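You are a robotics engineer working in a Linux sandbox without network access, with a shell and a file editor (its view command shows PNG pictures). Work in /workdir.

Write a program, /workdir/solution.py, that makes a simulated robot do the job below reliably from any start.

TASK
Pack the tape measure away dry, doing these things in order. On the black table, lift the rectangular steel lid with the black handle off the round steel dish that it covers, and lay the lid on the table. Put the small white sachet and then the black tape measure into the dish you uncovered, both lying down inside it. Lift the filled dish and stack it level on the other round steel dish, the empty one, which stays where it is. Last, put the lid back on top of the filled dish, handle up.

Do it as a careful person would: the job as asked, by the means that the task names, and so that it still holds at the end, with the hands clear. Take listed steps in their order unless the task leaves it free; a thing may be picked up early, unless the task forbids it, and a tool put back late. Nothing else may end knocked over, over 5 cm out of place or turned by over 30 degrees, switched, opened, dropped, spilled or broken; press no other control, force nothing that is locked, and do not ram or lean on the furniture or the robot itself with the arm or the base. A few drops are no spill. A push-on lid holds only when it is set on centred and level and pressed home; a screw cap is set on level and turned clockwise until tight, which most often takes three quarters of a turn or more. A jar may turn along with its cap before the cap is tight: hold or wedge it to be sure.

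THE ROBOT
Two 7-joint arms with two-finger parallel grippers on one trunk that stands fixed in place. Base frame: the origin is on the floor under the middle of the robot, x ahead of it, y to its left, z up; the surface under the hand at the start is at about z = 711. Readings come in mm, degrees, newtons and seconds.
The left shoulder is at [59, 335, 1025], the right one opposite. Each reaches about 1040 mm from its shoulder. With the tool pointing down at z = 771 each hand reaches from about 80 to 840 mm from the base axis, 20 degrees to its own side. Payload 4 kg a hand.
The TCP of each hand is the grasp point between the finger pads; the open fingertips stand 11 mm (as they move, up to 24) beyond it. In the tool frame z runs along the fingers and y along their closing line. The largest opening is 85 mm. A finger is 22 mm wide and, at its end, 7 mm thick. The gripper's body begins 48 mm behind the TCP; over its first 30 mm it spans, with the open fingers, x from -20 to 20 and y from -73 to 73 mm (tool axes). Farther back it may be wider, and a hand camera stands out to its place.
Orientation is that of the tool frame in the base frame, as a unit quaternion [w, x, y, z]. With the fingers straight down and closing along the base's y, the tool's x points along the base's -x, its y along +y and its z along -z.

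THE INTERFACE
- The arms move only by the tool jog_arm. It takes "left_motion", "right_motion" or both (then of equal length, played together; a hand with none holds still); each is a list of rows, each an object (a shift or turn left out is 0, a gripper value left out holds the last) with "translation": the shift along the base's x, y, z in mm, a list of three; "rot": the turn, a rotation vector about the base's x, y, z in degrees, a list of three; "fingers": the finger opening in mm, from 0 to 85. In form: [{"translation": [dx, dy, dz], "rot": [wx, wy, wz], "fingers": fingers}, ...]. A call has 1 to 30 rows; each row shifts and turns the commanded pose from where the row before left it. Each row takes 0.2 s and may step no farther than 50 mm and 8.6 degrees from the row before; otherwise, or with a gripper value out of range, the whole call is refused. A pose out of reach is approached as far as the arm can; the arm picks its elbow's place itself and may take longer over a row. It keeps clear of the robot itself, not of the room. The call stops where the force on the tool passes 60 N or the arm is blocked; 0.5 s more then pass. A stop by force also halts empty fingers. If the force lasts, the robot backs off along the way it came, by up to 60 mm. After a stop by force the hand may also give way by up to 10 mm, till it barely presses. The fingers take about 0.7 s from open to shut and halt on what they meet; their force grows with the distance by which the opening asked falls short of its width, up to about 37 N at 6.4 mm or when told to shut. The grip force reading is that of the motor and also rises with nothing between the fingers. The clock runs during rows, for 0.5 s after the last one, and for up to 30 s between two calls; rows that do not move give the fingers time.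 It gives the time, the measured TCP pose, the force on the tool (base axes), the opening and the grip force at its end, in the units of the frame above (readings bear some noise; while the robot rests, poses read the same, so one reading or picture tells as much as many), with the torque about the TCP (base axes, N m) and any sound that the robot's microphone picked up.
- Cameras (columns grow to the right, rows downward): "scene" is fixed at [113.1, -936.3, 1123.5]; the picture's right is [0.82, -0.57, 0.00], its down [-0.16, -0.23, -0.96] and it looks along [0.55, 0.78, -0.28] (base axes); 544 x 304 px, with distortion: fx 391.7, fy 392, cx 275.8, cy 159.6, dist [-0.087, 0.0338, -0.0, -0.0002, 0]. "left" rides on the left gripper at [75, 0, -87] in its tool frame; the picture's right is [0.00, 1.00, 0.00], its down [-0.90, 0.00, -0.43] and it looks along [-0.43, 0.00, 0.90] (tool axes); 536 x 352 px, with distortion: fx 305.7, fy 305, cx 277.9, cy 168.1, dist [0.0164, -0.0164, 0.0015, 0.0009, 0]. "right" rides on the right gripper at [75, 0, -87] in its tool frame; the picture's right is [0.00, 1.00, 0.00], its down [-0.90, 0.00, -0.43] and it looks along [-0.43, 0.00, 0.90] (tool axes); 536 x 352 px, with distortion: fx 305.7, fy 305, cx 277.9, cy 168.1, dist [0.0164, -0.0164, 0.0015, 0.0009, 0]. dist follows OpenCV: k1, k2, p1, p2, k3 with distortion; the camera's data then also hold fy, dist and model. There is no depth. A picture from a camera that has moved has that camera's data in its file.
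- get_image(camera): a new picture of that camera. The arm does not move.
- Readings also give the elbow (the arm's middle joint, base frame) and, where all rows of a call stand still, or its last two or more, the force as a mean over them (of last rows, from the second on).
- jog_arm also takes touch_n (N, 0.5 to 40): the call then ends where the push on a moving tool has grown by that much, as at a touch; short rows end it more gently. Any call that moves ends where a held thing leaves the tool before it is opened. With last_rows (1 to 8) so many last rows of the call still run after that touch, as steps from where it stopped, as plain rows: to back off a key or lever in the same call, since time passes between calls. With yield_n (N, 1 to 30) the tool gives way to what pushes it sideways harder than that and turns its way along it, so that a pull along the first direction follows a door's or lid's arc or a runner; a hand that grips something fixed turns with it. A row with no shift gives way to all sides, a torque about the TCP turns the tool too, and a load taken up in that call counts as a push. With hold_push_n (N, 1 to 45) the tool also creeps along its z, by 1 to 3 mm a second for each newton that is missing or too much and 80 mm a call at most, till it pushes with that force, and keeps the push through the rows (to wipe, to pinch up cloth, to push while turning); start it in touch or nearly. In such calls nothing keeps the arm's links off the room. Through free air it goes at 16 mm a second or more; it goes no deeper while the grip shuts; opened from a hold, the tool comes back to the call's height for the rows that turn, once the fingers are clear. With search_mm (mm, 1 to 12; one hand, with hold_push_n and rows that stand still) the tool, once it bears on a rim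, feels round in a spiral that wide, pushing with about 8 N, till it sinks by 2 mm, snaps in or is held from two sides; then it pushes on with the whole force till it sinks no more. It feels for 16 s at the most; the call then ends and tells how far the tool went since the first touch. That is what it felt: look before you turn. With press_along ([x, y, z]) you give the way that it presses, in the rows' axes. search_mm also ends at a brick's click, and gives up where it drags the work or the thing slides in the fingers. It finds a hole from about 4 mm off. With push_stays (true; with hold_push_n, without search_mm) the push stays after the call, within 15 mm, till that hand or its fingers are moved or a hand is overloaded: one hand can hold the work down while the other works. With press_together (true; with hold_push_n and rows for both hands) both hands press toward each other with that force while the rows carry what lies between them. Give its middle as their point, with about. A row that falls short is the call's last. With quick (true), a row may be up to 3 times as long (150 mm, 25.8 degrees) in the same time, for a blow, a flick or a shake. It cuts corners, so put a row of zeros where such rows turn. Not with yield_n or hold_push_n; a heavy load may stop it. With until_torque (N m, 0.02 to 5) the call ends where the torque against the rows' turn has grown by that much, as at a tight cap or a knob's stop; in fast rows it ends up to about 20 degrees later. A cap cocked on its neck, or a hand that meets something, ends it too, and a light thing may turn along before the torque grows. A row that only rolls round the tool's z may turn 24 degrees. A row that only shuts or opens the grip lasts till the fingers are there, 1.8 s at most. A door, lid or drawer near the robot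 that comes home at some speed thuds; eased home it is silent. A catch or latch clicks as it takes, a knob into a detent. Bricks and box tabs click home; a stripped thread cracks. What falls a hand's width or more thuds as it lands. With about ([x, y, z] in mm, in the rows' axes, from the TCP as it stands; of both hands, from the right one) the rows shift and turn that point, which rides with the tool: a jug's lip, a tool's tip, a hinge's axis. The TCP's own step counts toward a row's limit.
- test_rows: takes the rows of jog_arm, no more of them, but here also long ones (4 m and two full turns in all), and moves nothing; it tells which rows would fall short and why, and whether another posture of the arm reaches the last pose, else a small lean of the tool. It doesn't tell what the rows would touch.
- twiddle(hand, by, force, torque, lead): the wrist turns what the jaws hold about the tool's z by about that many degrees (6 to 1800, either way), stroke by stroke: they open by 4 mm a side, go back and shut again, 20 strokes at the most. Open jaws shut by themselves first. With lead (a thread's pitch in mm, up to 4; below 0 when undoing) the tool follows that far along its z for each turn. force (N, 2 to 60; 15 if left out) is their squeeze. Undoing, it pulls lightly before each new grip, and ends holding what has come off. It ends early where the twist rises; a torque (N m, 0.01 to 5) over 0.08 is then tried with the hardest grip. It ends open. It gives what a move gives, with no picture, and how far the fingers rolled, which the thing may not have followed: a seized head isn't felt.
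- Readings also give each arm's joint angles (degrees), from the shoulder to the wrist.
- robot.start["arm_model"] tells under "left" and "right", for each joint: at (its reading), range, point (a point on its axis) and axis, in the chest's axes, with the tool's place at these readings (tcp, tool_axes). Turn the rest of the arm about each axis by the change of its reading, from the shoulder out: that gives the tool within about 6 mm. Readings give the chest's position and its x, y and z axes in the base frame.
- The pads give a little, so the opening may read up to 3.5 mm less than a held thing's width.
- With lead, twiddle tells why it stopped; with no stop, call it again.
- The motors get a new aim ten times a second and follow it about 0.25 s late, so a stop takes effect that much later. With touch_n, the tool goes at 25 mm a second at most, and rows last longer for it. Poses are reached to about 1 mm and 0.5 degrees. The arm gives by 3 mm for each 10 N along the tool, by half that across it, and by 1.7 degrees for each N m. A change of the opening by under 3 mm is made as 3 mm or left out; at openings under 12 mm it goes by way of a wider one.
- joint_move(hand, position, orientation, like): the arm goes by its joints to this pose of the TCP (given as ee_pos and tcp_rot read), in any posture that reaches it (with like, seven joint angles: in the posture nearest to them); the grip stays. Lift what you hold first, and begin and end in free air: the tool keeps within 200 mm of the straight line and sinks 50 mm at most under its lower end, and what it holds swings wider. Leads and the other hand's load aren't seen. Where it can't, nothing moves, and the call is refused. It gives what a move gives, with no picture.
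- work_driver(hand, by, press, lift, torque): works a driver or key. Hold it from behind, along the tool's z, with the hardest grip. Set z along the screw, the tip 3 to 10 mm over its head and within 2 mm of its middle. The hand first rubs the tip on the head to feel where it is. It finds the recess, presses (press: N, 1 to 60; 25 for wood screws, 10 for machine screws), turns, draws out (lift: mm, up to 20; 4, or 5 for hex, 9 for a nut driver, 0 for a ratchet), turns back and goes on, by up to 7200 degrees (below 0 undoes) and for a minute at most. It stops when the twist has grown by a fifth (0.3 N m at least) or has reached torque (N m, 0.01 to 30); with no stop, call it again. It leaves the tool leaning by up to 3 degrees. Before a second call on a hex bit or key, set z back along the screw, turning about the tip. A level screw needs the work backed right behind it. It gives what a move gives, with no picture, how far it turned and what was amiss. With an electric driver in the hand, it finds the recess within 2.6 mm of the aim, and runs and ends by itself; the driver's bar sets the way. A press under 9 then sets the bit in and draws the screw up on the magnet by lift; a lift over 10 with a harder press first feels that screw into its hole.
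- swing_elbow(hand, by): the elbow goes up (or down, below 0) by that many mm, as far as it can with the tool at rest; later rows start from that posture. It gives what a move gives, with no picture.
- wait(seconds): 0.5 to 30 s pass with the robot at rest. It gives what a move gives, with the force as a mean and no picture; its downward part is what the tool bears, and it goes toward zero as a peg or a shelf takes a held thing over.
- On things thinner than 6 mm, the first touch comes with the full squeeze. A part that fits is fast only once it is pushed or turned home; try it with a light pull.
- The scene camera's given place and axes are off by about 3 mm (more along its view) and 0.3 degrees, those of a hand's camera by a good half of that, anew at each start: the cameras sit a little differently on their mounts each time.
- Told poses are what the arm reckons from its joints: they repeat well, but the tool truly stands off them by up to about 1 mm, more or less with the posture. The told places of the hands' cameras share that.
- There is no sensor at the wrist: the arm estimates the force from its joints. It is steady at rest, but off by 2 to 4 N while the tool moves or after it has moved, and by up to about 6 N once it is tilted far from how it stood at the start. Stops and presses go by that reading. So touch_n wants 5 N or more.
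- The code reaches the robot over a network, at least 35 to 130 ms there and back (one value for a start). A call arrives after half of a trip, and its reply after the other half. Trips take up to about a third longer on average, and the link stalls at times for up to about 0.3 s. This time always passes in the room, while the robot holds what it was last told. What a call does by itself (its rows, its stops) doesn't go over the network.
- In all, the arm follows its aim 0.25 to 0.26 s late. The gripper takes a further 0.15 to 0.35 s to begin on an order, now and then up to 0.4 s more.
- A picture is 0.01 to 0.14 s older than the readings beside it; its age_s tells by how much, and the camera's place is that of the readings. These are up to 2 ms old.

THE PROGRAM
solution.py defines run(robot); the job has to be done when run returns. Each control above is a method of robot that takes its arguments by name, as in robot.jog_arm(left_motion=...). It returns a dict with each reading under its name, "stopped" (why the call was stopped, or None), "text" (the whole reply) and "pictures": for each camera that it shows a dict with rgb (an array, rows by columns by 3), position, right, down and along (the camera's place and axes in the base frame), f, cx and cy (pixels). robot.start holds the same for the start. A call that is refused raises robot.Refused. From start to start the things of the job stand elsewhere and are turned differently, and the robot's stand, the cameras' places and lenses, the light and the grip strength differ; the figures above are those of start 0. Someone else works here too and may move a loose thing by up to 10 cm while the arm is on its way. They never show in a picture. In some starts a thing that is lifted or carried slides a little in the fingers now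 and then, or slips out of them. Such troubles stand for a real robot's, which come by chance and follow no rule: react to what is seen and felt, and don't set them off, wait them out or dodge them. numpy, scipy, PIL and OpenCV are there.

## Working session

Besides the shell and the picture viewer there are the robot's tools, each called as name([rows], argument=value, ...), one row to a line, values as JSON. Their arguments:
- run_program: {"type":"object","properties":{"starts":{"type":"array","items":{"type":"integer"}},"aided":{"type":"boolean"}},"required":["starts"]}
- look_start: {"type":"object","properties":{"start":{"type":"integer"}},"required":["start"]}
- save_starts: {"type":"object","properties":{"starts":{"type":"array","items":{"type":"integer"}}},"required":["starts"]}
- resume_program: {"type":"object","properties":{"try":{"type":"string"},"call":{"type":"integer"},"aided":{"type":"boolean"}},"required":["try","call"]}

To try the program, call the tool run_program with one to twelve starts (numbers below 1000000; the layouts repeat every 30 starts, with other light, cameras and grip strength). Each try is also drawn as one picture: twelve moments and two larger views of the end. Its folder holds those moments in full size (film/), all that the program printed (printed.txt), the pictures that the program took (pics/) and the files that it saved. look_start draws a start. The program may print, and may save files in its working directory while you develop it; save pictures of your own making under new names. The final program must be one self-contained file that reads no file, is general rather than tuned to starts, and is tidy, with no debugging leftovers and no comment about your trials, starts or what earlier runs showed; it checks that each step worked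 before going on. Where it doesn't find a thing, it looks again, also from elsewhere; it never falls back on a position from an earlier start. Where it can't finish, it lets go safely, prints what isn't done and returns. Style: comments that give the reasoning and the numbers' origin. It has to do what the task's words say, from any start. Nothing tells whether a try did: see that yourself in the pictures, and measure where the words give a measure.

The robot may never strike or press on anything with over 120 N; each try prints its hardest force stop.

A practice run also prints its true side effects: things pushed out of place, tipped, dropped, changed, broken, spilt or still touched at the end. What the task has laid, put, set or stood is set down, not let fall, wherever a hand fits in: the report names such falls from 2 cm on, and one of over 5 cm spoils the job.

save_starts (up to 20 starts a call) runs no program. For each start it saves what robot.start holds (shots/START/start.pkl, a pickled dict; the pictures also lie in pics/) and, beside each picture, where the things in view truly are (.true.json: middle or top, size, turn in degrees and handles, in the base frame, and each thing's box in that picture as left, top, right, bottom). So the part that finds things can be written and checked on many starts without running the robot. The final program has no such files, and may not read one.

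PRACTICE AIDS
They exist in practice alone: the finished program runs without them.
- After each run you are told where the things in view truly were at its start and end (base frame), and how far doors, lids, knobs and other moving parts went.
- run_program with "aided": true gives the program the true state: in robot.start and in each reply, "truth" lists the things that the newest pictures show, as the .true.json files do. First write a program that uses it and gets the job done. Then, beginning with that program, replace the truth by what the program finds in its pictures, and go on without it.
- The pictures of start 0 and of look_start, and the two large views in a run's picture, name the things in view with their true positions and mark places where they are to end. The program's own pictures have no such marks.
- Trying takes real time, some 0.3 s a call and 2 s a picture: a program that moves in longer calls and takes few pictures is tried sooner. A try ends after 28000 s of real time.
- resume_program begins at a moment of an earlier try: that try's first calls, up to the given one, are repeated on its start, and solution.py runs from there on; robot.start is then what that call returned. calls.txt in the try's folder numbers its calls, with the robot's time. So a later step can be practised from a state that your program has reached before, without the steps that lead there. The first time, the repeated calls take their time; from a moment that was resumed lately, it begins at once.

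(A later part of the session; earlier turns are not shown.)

View /workdir/dev/sheetA.png

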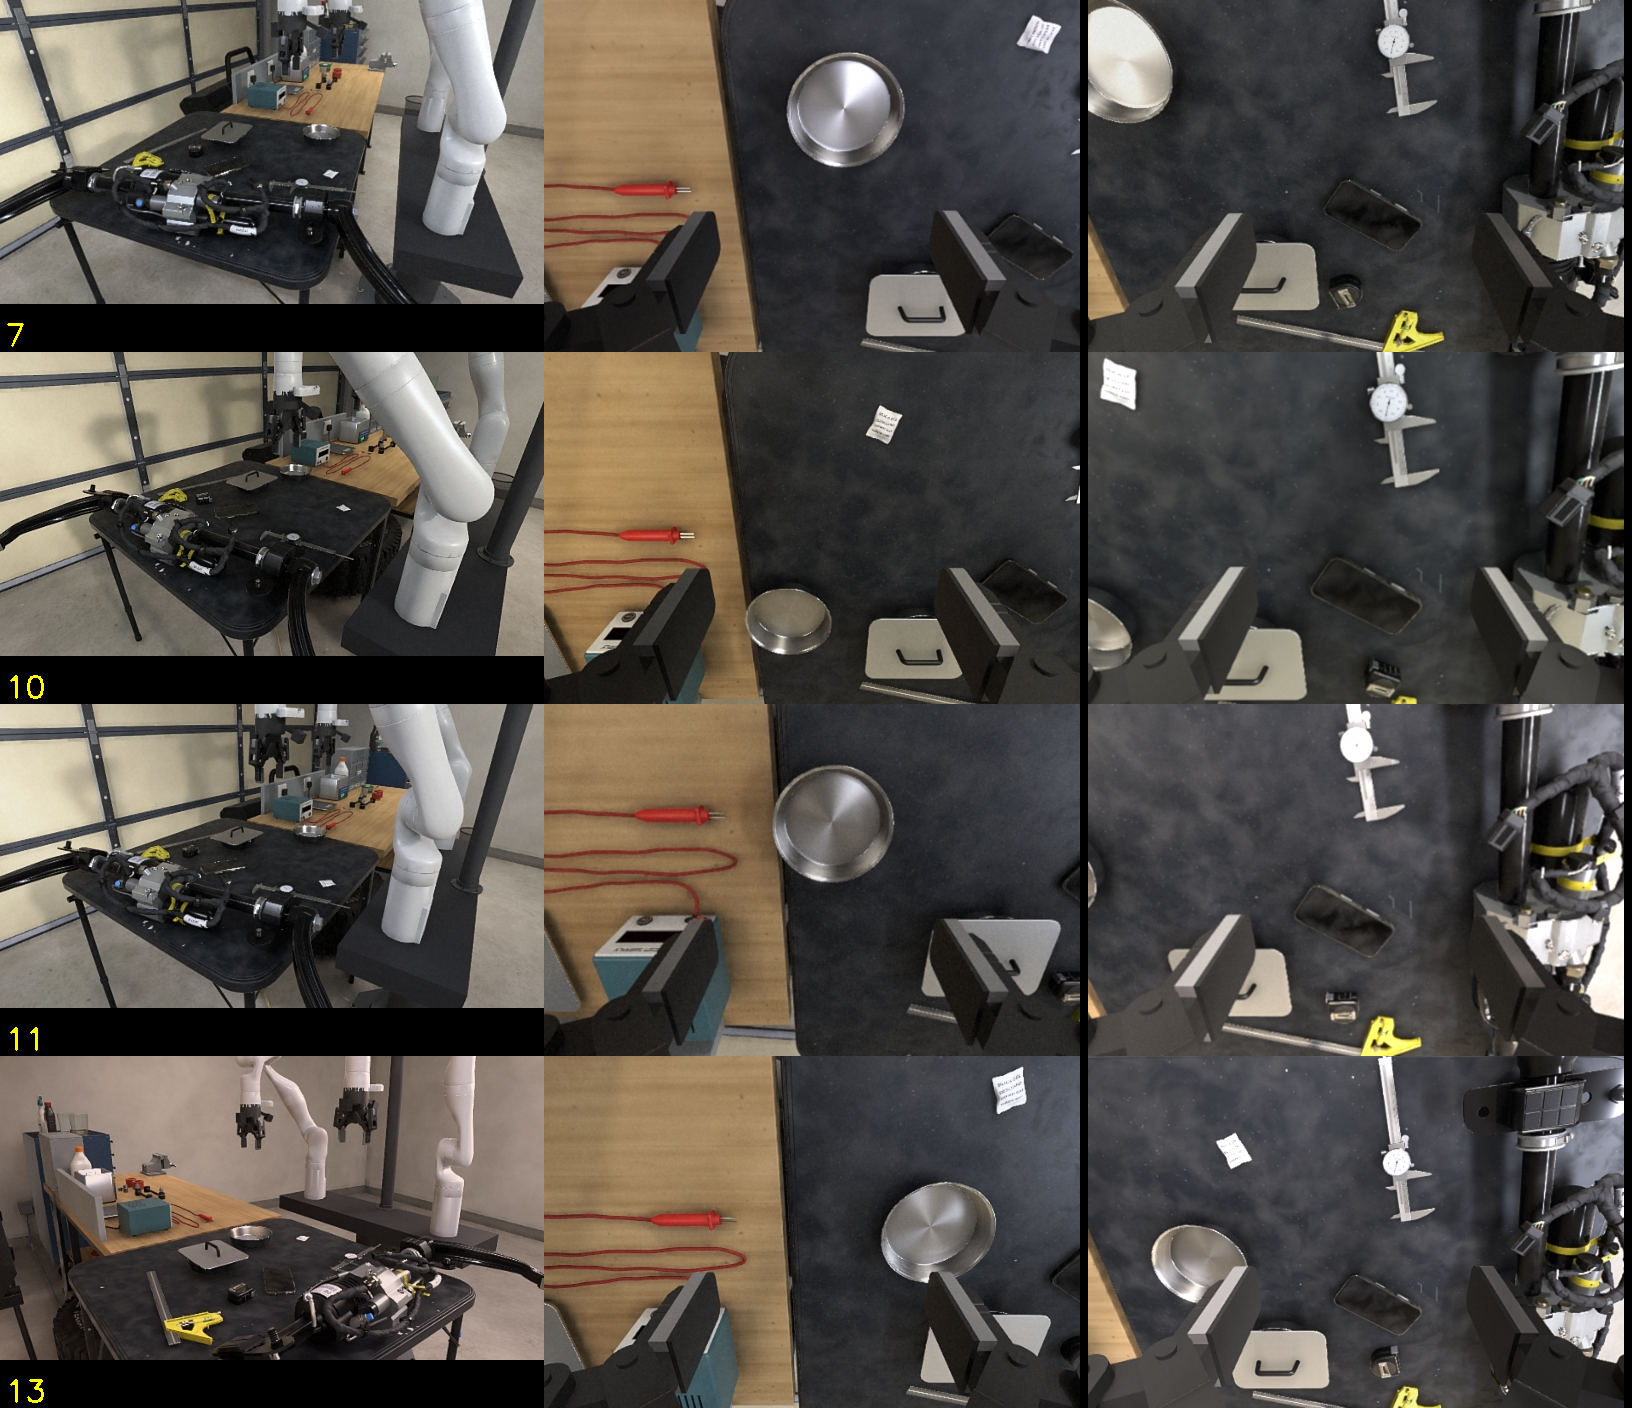

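View /workdir/dev/sheetB.png

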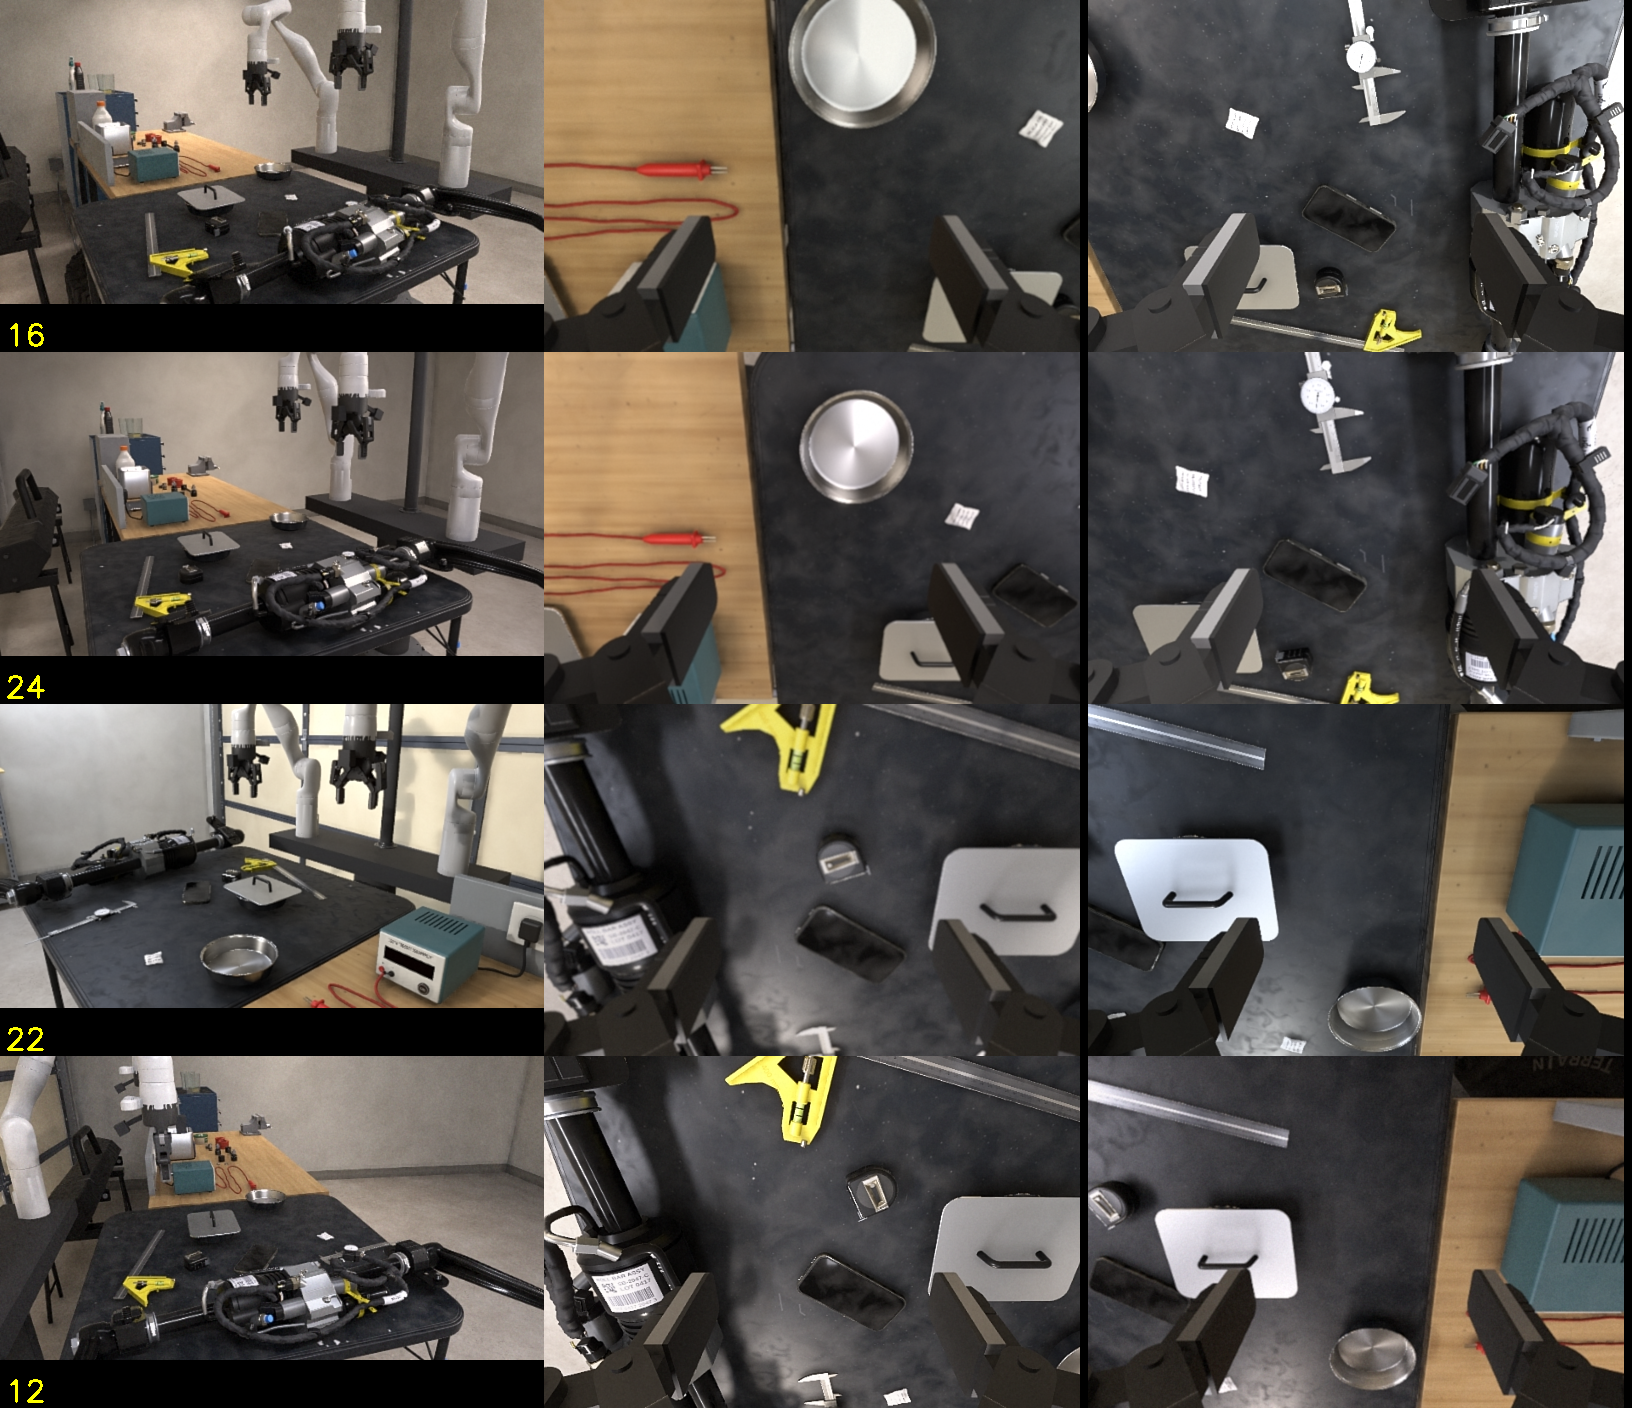

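look_start(start=22)

```text
time: 0.0
left_ee_pos: [519.8, 272.3, 1009.0]
left_tcp_rot: [0.0, 0.0, 1.0, 0.0]
left_force: [0.0, 0.0, 0.0]
left_ft_torque: [0.0, 0.0, 0.0]
left_width: 85.1
left_grasp_force: 0.1
left_joint angles: [-31.0, 39.6, -70.3, 83.1, 37.2, 83.0, 140.7]
left_elbow: [281.0, 473.9, 1352.8]
right_ee_pos: [519.1, -161.1, 985.2]
right_tcp_rot: [0.0, 0.0, 1.0, 0.0]
right_force: [0.0, 0.0, 0.0]
right_ft_torque: [0.0, 0.0, 0.0]
right_width: 85.1
right_grasp_force: 0.1
right_joint angles: [-4.5, 33.3, -41.6, 81.1, 22.2, 74.0, 141.5]
right_elbow: [286.0, -354.9, 1379.1]
chest position: [-0.1, -0.1, 1024.6]
chest axes: [[1.0, 0.0, 0.0], [0.0, 1.0, 0.0], [0.0, 0.0, 1.0]]
pictures: runs/003_start22/pics/000_scene.png, runs/003_start22/pics/000_right.png, runs/003_start22/pics/000_left.png
```

```bash
cd /workdir; python3 -c "
import cv2
a=cv2.imread('runs/003_start22/pics/000_scene.png');cv2.imwrite('dev/v.png',cv2.resize(a,None,fx=2.5,fy=2.5,interpolation=cv2.INTER_CUBIC))"
cat > solution.py <<'E'
import numpy as np, pickle
from scipy.spatial.transform import Rotation as Ro
def R_of(q): return Ro.from_quat([q[1],q[2],q[3],q[0]]).as_matrix()
def q_of(R):
    q=Ro.from_matrix(R).as_quat(); return [float(q[3]),float(q[0]),float(q[1]),float(q[2])]
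def tool(az,tilt,roll=0):
    R0=np.diag([-1.,1,-1])
    return Ro.from_euler('z',az,degrees=True).as_matrix()@Ro.from_euler('y',-tilt,degrees=True).as_matrix()@R0@Ro.from_euler('z',roll,degrees=True).as_matrix()
def run(robot):
    st=[robot.start]; log=[]
    print([m for m in dir(robot) if not m.startswith('_')])
    def go(h,p,R):
        s=st[0]; p0=np.array(s[h+'_ee_pos']); R0=R_of(s[h+'_tcp_rot'])
        d=np.array(p)-p0; w=Ro.from_matrix(R@R0.T).as_rotvec(degrees=True)
        n=int(max(1,np.ceil(np.linalg.norm(d)/45),np.ceil(np.linalg.norm(w)/8)))
        rows=[dict(translation=(d/n).tolist(),rot=(w/n).tolist())]*n
        r=robot.jog_arm(**{h+'_motion':rows}); st[0]=r
        print(r['text']); print(r.keys(), r['pictures'].keys())
        return r
    def pic(h,name):
        r=robot.get_image(camera=h); print(r.keys(), r['text'][:300]); log.append((name,r))
    th=robot.start['truth']
    print(type(th))
    th=th['things'] if isinstance(th,dict) else th
    g=lambda n:[np.array(t['centre']) for t in th if t['name']==n]
    lid=g('parts bath lid')[0]; d2=max(g('steel parts dish'),key=lambda c:np.linalg.norm(c-lid))
    tape=g('tape measure')[0]; sa=g('desiccant sachet')[0]
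    go('left',lid+[0,0,100],tool(0,0)); pic('left','lid')
    go('left',lid+[-110,0,60],tool(0,20)); pic('left','lid2')
    go('left',d2+[0,0,160],tool(0,0))
    go('left',d2+[0,0,100],tool(0,0)); pic('left','dish')
    go('left',d2+[-150,0,70],tool(0,15)); pic('left','dish2')
    go('left',d2+[-150,0,200],tool(0,15))
    go('right',tape+[0,0,70],tool(0,0)); pic('right','tape')
    go('right',tape+[0,0,70],tool(0,0,-90)); pic('right','tape2')
    go('right',tape+[0,0,70],tool(0,0,-180)); pic('right','tape3')
    go('right',tape+[0,0,70],tool(0,0,-270)); pic('right','tape4')
    go('right',tape+[0,-100,250],tool(0,0,-270))
    print(robot.test_rows(left_motion=[dict(translation=[600,0,0])])['text'])
    pickle.dump(log,open('log.pkl','wb'))
E
```

```text
(no output)
```

View /workdir/dev/v.png

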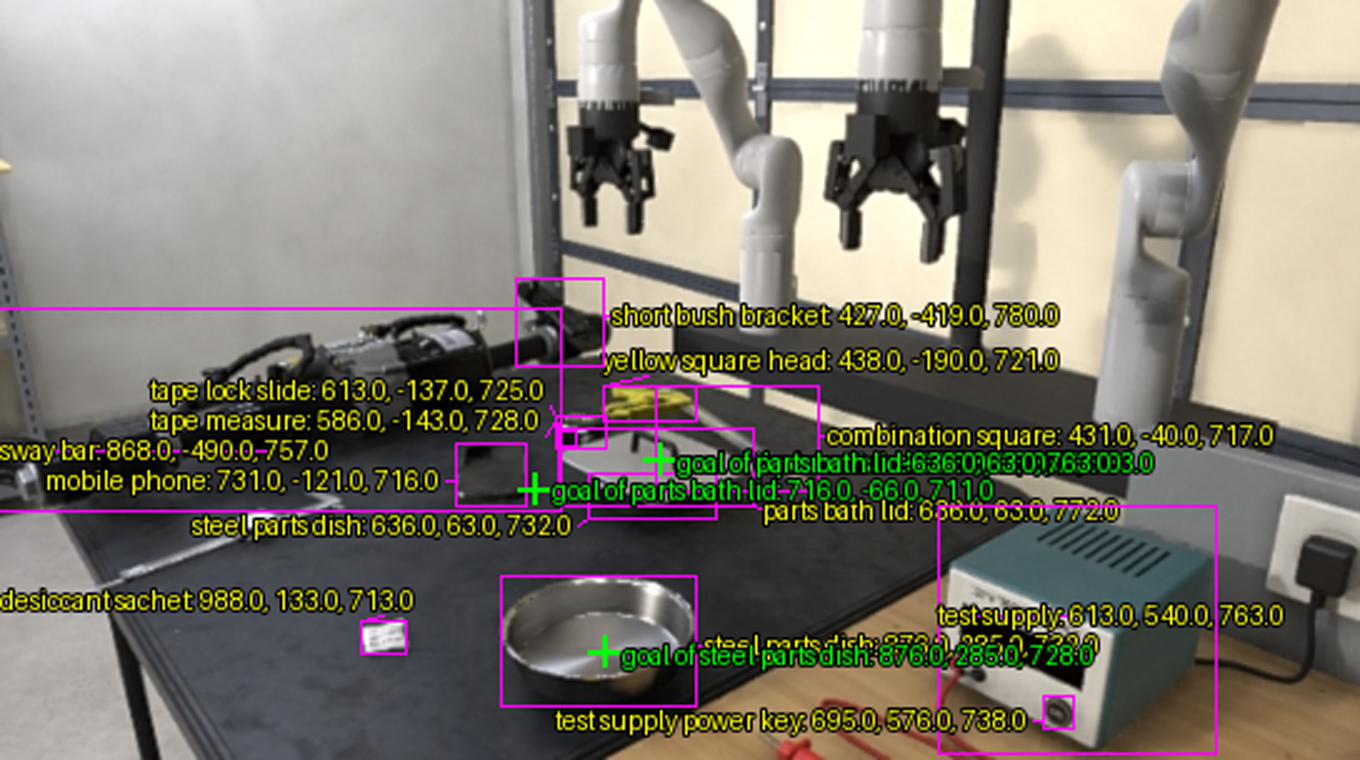

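run_program(starts=[20], aided=true)

```text
start 20: the program ran to its end; ended at 28 s after 20 calls; force stops 0; side effects: none; picture: runs/004_start20/film.png
truly, at the start (base frame, mm): parts bath lid middle [536.0, 63.0, 772.0], turned 90.0 degrees; black card table top [616.0, -66.0, 711.0], turned 90.0 degrees; desiccant sachet middle [891.0, 162.0, 713.0], turned 81.0 degrees; steel parts dish middle [536.0, 63.0, 732.0], turned 90.0 degrees; tape measure middle [465.0, -168.0, 728.0], turned -156.0 degrees; steel parts dish middle [603.0, 291.0, 732.0], turned 175.0 degrees; tape hook middle [442.0, -152.0, 725.0], slid to -0.0 (shut 0.0, open 210.0); tape lock slide middle [457.0, -141.0, 725.0], slid to 0.0 (shut 0.0, open 6.0); test supply middle [513.0, 540.0, 763.0], turned 90.0 degrees; square lock nut middle [329.0, -179.0, 724.0], turned to 180.0 degrees (shut 0.0, open 180.0); yellow square head middle [338.0, -190.0, 721.0], slid to -0.0 (shut -20.0, open 301.0); combination square middle [331.0, -40.0, 717.0], turned 76.0 degrees; mobile phone middle [631.0, -121.0, 716.0], turned 57.0 degrees; short bush bracket middle [327.0, -419.0, 780.0], turned to 0.0 degrees (shut 0.0, open 45.0); red test probe middle [750.0, 497.0, 722.0], turned -90.0 degrees; test supply plug middle [367.0, 670.0, 811.0], turned 90.0 degrees
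truly, at the end (base frame, mm): parts bath lid middle [536.0, 63.0, 772.0], turned 90.0 degrees; black card table top [616.0, -66.0, 711.0], turned 90.0 degrees; desiccant sachet middle [891.0, 162.0, 713.0], turned 81.0 degrees; steel parts dish middle [536.0, 63.0, 732.0], turned 90.0 degrees; tape measure middle [465.0, -168.0, 728.0], turned -156.0 degrees; steel parts dish middle [603.0, 291.0, 732.0], turned 175.0 degrees; short bush bracket middle [327.0, -419.0, 780.0], turned to 0.0 degrees (shut 0.0, open 45.0); yellow square head middle [338.0, -190.0, 721.0], slid to -0.0 (shut -20.0, open 301.0); blue bleed nipple cap middle [577.0, -470.0, 788.0], turned 99.0 degrees; square lock nut middle [329.0, -179.0, 724.0], turned to 180.0 degrees (shut 0.0, open 180.0); test supply middle [513.0, 540.0, 763.0], turned 90.0 degrees; phone volume key middle [649.0, -166.0, 717.0], slid to -0.0 (shut 0.0, open 1.0); mobile phone middle [631.0, -121.0, 716.0], turned 57.0 degrees; sway bar middle [768.0, -490.0, 757.0], turned 99.0 degrees; combination square middle [331.0, -40.0, 717.0], turned 76.0 degrees; test supply plug middle [367.0, 670.0, 811.0], turned 90.0 degrees
truly, parts that move: tape hook slides from 0 (shut) to 210 (open) mm: -0 at the start, -0 to -0 on the way, -0 at the end; tape lock slide slides from 0 (shut) to 6 (open) mm: 0 at the start, 0 to 0 on the way, 0 at the end; square lock nut turns from 0 (shut) to 180 (open) degrees: 180 at the start, 180 to 180 on the way, 180 at the end; yellow square head slides from -20 (shut) to 301 (open) mm: -0 at the start, -0 to -0 on the way, -0 at the end; short bush bracket turns from 0 (shut) to 45 (open) degrees: 0 at the start, 0 to 0 on the way, 0 at the end; caliper lock screw turns from 0 (shut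) to 120 (open) degrees: 0 at the start, 0 to 0 on the way, 0 at the end; caliper slider slides from 0 (shut) to 150 (open) mm: 55 at the start, 55 to 55 on the way, 55 at the end; loom connector turns from -15 (shut) to 60 (open) degrees: -1.1 at the start, -1.1 to -1.1 on the way, -1.1 at the end
t_force: [-0.4, -0.2, 0.1]
left_ft_torque: [0.13, -0.21, -0.1]
left_width: 85.2
left_grasp_force: 0.0
left_joint angles: [-33.7, 17.3, -49.9, 119.1, 27.8, 37.9, 146.4]
left_elbow: [155.9, 402.9, 1428.2]
right_ee_pos: [465.0, -168.7, 798.4]
right_tcp_rot: [0.0, 0.707, 0.707, 0.0]
right_force: [1.5, 0.5, -1.1]
right_ft_torque: [-0.11, 0.04, 0.09]
right_width: 85.2
right_grasp_force: 0.0
right_joint angles: [-20.1, 79.3, -91.6, 105.8, 79.3, 88.6, 4.2]
right_elbow: [443.1, -482.9, 1109.1]
right joints allow a turn about the tool's z of: [300.0, -170.0]
chest position: [-0.1, -0.0, 1024.8]
chest axes: [[1.0, 0.0, 0.0], [0.0, 1.0, 0.0], [0.0, 0.0, 1.0]]
dict_keys(['stopped', 'text', 'time', 'left_ee_pos', 'left_tcp_rot', 'left_force', 'left_ft_torque', 'left_width', 'left_grasp_force', 'left_joint angles', 'left_elbow', 'right_ee_pos', 'right_tcp_rot', 'right_force', 'right_ft_torque', 'right_width', 'right_grasp_force', 'right_joint angles', 'right_elbow', "right joints allow a turn about the tool's z of", 'chest position', 'chest axes', 'truth', 'pictures']) dict_keys([])
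dict_keys(['stopped', 'text', 'taken', 'truth', 'pictures']) taken
time: 28.2
left_ee_pos: [453.2, 291.3, 932.2]
left_tcp_rot: [0.131, 0.0, 0.991, 0.001]
left_force: [-0.4, 0.0, -0.1]
left_ft_torque: [0.04, -0.19, -0.12]
left_width: 85.2
left_grasp_force: 0.0
left_joint angles: [-33.7, 17.2, -49.9, 119.1, 27.8, 37.9, 146.4]
left_elbow: [155.9, 402.9, 1428.2]
right_ee_pos: [464.5, -268.3, 977.3]
right_tcp_rot: [0.0, 0.706, 0.708, 0.001]
right_force: [1.0, 1.9, 0.6]
right_ft_torque: [-0.39, 0.13, 0.25]
right_width: 85.2
right_grasp_force: 0.1
right_joint angles: [-36.0, 61.4, -104.5, 97.2, 59.5, 99.0, 22.7]
right_elbow: [349.1, -555.9, 1230.8]
right joints allow a turn about the tool's z of: [240.0, -160.0]
chest position: [-0.1, -0.0, 1024.8]
chest axes: [[1.0, 0.0, 0.0], [0.0, 1.0, 0.0], [0.0, 0.0, 1.0]]
dict_keys(['stopped', 'text', 'time', 'left_ee_pos', 'left_tcp_rot', 'left_force', 'left_ft_torque', 'left_width', 'left_grasp_force', 'left_joint angles', 'left_elbow', 'right_ee_pos', 'right_tcp_rot', 'right_force', 'right_ft_torque', 'right_width', 'right_grasp_force', 'right_joint angles', 'right_elbow', "right joints allow a turn about the tool's z of", 'chest position', 'chest axes', 'truth', 'pictures']) dict_keys([])
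left hand would fall short: row 1 (row 1: joint 7 at its end (1 is at the shoulder); short by 210.0 mm and 0.0 degrees; no clear posture reaches the last pose from here)
```

```bash
cd /workdir; ls -R runs/004_start20 | head -70; head -30 runs/004_start20/printed.txt | cut -c1-400; cat runs/004_start20/calls.txt | cut -c1-150; python3 - <<'E'
import pickle,cv2,numpy as np,glob
f=glob.glob('runs/004_start20/**/log.pkl',recursive=True)[0]
log=pickle.load(open(f,'rb'))
ims=[list(r['pictures'].values())[0]['rgb'] for n,r in log]
big=lambda a:cv2.resize(a,None,fx=1.6,fy=1.6,interpolation=cv2.INTER_CUBIC)
cv2.imwrite('dev/v.png',np.vstack([np.hstack([big(ims[0]),big(ims[1])]),np.hstack([big(ims[2]),big(ims[3])])])[:,:,::-1])
cv2.imwrite('dev/v2.png',np.vstack([np.hstack([big(ims[4]),big(ims[5])]),np.hstack([big(ims[6]),big(ims[7])])])[:,:,::-1])
E
```

```text
runs/004_start20:
calls.txt
film
film.png
log.pkl
pics
printed.txt
solution.py

runs/004_start20/film:
00_0s.png
01_0s.png
02_5s.png
03_5s.png
04_12s.png
05_12s.png
06_19s.png
07_19s.png
08_26s.png
09_26s.png
10_28s.png
11_28s.png

runs/004_start20/pics:
000_left.json
000_left.png
000_right.json
000_right.png
000_scene.json
000_scene.png
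002_left.json
002_left.png
005_left.json
005_left.png
008_left.json
008_left.png
011_left.json
011_left.png
014_right.json
014_right.png
017_right.json
017_right.png
019_right.json
019_right.png
022_right.json
022_right.png
['Refused', 'start']
<class 'list'>
time: 2.7
left_ee_pos: [537.1, 64.1, 872.8]
left_tcp_rot: [0.001, 0.0, 1.0, 0.0]
left_force: [1.0, -0.6, -0.4]
left_ft_torque: [0.05, 0.1, -0.01]
left_width: 85.2
left_grasp_force: 0.0
left_joint angles: [4.3, 50.6, -49.0, 78.6, 38.9, 68.1, 122.9]
left_elbow: [381.9, 313.1, 1296.0]
right_ee_pos: [439.5, -133.4, 1068.5]
right_tcp_rot: [0.0, -0.001, 1.0, 0.001]
right_force: [0.2, -0.5, 0.1]
right_ft_torque: [0.06, 0.01, 0.0]
right_width: 85.2
right_grasp_force: 0.0
right_joint angles: [-1.2, 20.9, -41.3, 82.1, 13.7, 82.1, 139.9]
right_elbow: [206.0, -340.0, 1419.1]
left joints allow a turn about the tool's z of: [60.0, -360.0]
chest position: [-0.1, -0.0, 1024.8]
chest axes: [[1.0, 0.0, 0.0], [0.0, 1.0, 0.0], [0.0, 0.0, 1.0]]
dict_keys(['stopped', 'text', 'time', 'left_ee_pos', 'left_tcp_rot', 'left_force', 'left_ft_torque', 'left_width', 'left_grasp_force', 'left_joint angles', 'left_elbow', 'right_ee_pos', 'right_tcp_rot', 'right_force', 'right_ft_torque', 'right_width', 'right_grasp_force', 'right_joint angles', 'right_elbow', "left joints allow a turn about the tool's z of", 'chest position', 'chest axes', 'truth',
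dict_keys(['stopped', 'text', 'taken', 'truth', 'pictures']) taken
time: 5.1
left_ee_pos: [425.8, 62.4, 831.2]
left_tcp_rot: [0.175, 0.002, 0.985, 0.0]
left_force: [0.7, -0.2, 0.6]
left_ft_torque: [-0.2, 0.19, -0.03]
left_width: 85.2
1 2.7 s jog_arm
2 2.9 s get_image
3 5.1 s jog_arm
4 5.3 s get_image
5 8.2 s jog_arm
6 10.0 s jog_arm
7 10.1 s get_image
8 11.9 s jog_arm
9 12.0 s get_image
10 13.3 s jog_arm
11 15.5 s jog_arm
12 15.7 s get_image
13 19.4 s jog_arm
14 19.5 s get_image
15 20.5 s jog_arm
16 20.6 s get_image
17 25.7 s jog_arm
18 25.8 s get_image
19 28.2 s jog_arm
20 28.3 s test_rows
```

View /workdir/dev/v.png

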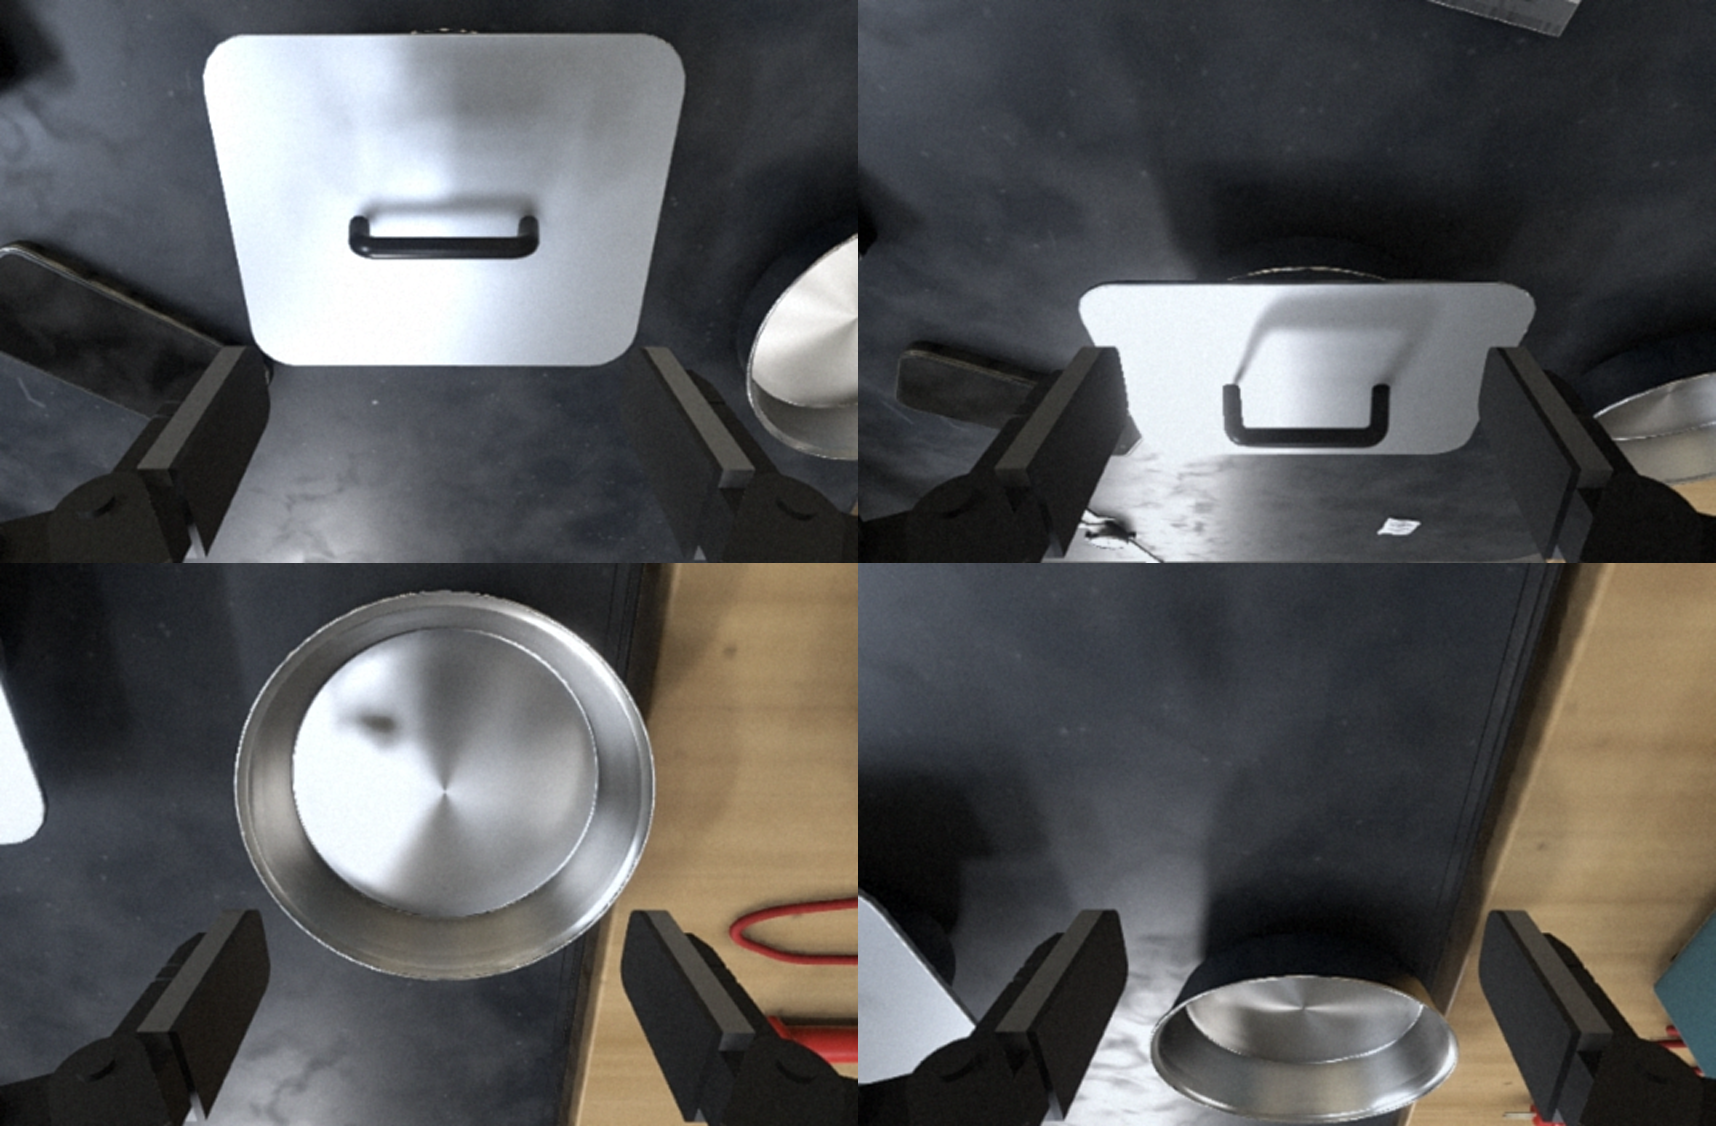

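View /workdir/dev/v2.png

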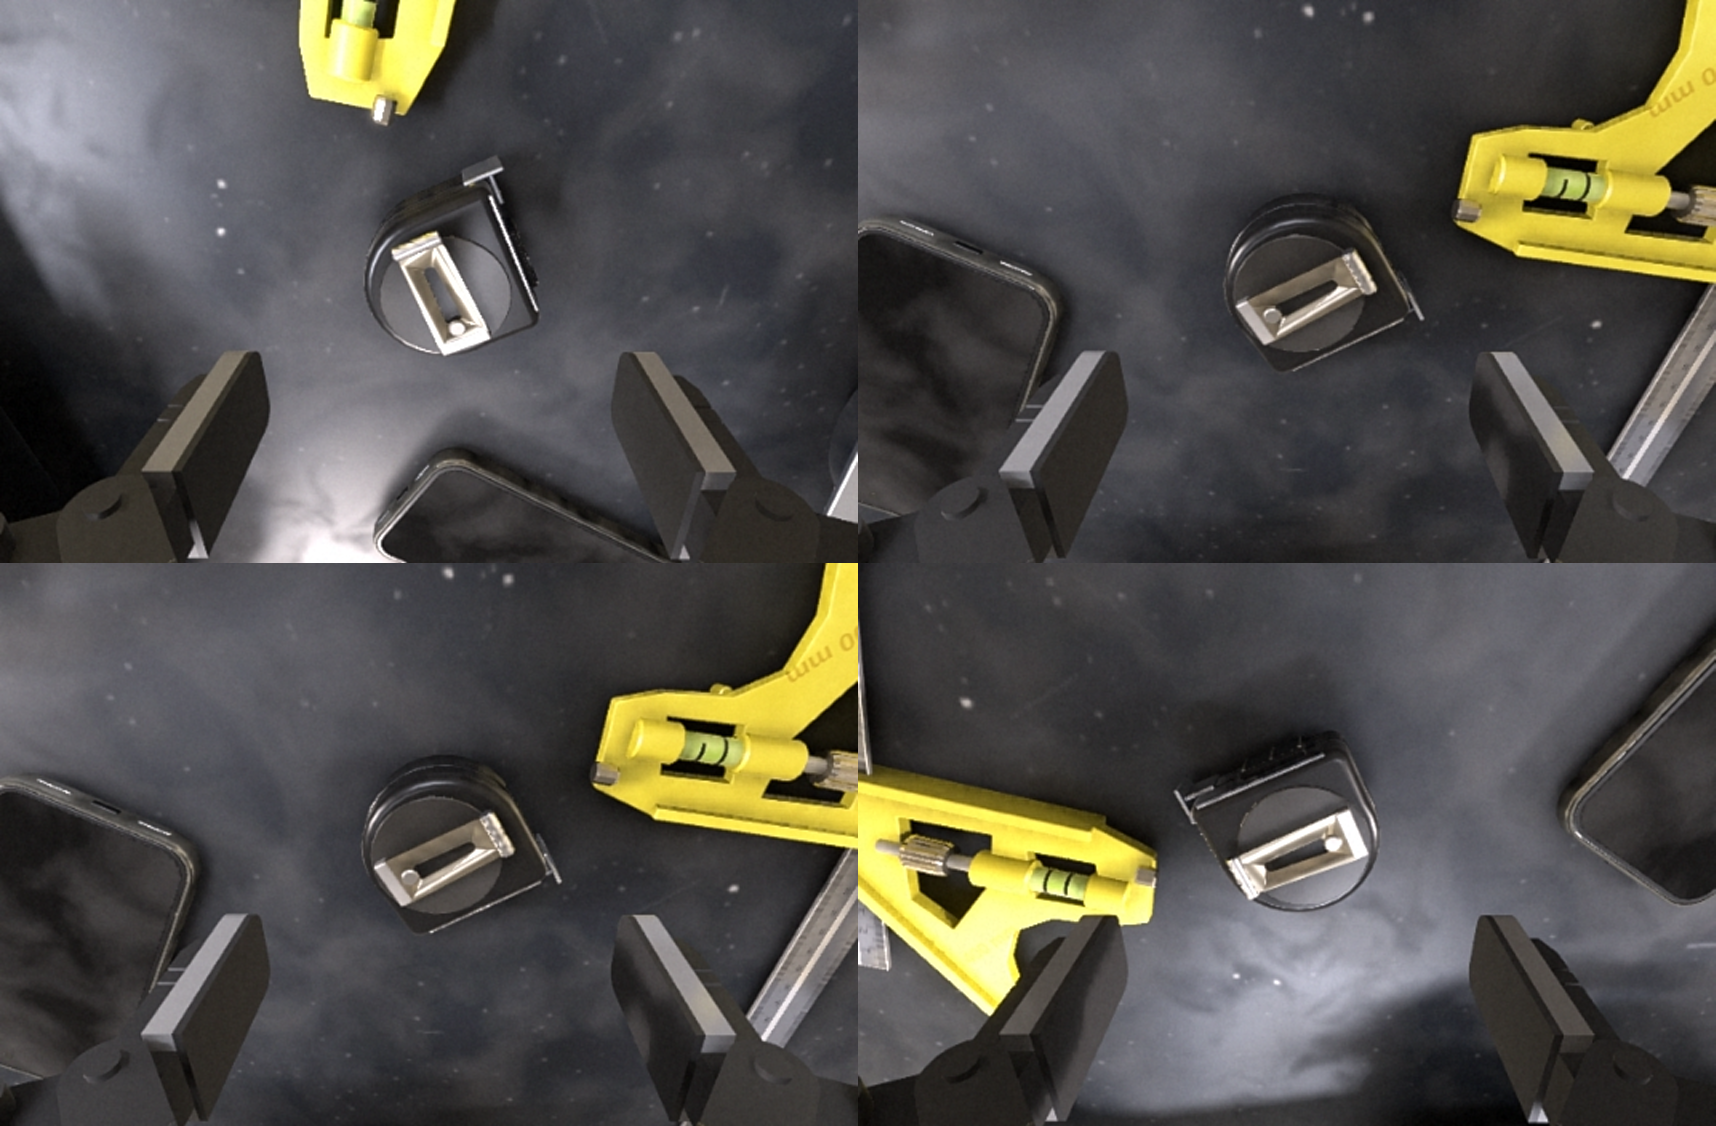

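```bash
cd /workdir; cat > dev/camu.py <<'E'
import numpy as np, cv2
def project(c,P):
    P=np.asarray(P,float); d=P-c['position']
    z=d@c['along']; x=d@c['right']/z; y=d@c['down']/z
    k1,k2,p1,p2,k3=c['dist']; r2=x*x+y*y; g=1+r2*(k1+r2*(k2+r2*k3))
    u=x*g+2*p1*x*y+p2*(r2+2*x*x); v=y*g+p1*(r2+2*y*y)+2*p2*x*y
    return np.stack([c['f']*u+c['cx'],c['fy']*v+c['cy']],-1)
def ortho(c,cen,z,half,res,yaw=0):
    n=int(2*half/res); a=(np.arange(n)-n/2+.5)*res
    U,V=np.meshgrid(a,-a); cs,sn=np.cos(np.radians(yaw)),np.sin(np.radians(yaw))
    P=np.stack([cen[0]+cs*U-sn*V,cen[1]+sn*U+cs*V,np.full_like(U,z)],-1)
    uv=project(c,P).astype(np.float32)
    return cv2.remap(c['rgb'],uv[...,0],uv[...,1],cv2.INTER_CUBIC)
def grid(im,half,res,step=10):
    im=im.copy(); n=im.shape[0]
    for v in np.arange(-(half//step)*step,half+1,step):
        p=int(round(n/2-.5+v/res))
        o=im.copy(); col=(255,0,0) if v%50==0 else (0,255,255)
        cv2.line(o,(p,0),(p,n),col,1); cv2.line(o,(0,p),(n,p),col,1)
        im=cv2.addWeighted(im,.75,o,.25,0)
    return im
def ray(c,uv):
    K=np.array([[c['f'],0,c['cx']],[0,c['fy'],c['cy']],[0,0,1]])
    xy=cv2.undistortPoints(np.asarray(uv,float).reshape(-1,1,2),K,np.asarray(c['dist'],float)).reshape(-1,2)
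    return xy[:,:1]*c['right']+xy[:,1:]*c['down']+c['along']
def onplane(c,uv,z):
    d=ray(c,uv); return c['position']+d*((z-c['position'][2])/d[:,2:])
E
python3 - <<'E'
import sys; sys.path.insert(0,'dev')
from camu import *
import pickle
log=pickle.load(open('runs/004_start20/log.pkl','rb'))
C=[list(r['pictures'].values())[0] for n,r in log]
a=[grid(ortho(C[0],(536,63),756,100,.36,90),100,.36),grid(ortho(C[2],(603,291),753,100,.36),100,.36),grid(ortho(C[2],(603,291),712.5,100,.36),100,.36)]
b=[grid(ortho(C[i],(465,-168),z,50,.18,-156),50,.18) for i,z in ((4,740),(5,740),(7,740))]
cv2.imwrite('dev/v.png',np.vstack([np.hstack(a),np.hstack(b)])[:,:,::-1])
# handle from the slanted view
for c,pts in ((C[1],[(1225,385),(1240,385),(1375,385),(1390,385),(1300,428),(1300,447)]),(C[0],[(350,220),(368,220),(520,220),(538,220),(445,238),(445,259)])):
    for u,v in pts:
        uv=((u%858+.5)/1.6-.5,(v+.5)/1.6-.5); d=ray(c,[uv])[0]; t=(536-c['position'][0])/d[0]; print((u,v),np.round(c['position']+t*d,1))
E
```

```text
(1225, 385) [536.   24.6 760.6]
(1240, 385) [536.   31.9 760.6]
(1375, 385) [536.   97.8 760.7]
(1390, 385) [536.  105.1 760.7]
(1300, 428) [536.   61.3 782.9]
(1300, 447) [536.   61.4 791.9]
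(350, 220) [536.   22.7 755.4]
(368, 220) [536.   30.6 755.4]
(520, 220) [536.   98.  755.2]
(538, 220) [536.  106.  755.2]
(445, 238) [536.   64.8 776.6]
(445, 259) [536.   64.8 797.2]
```

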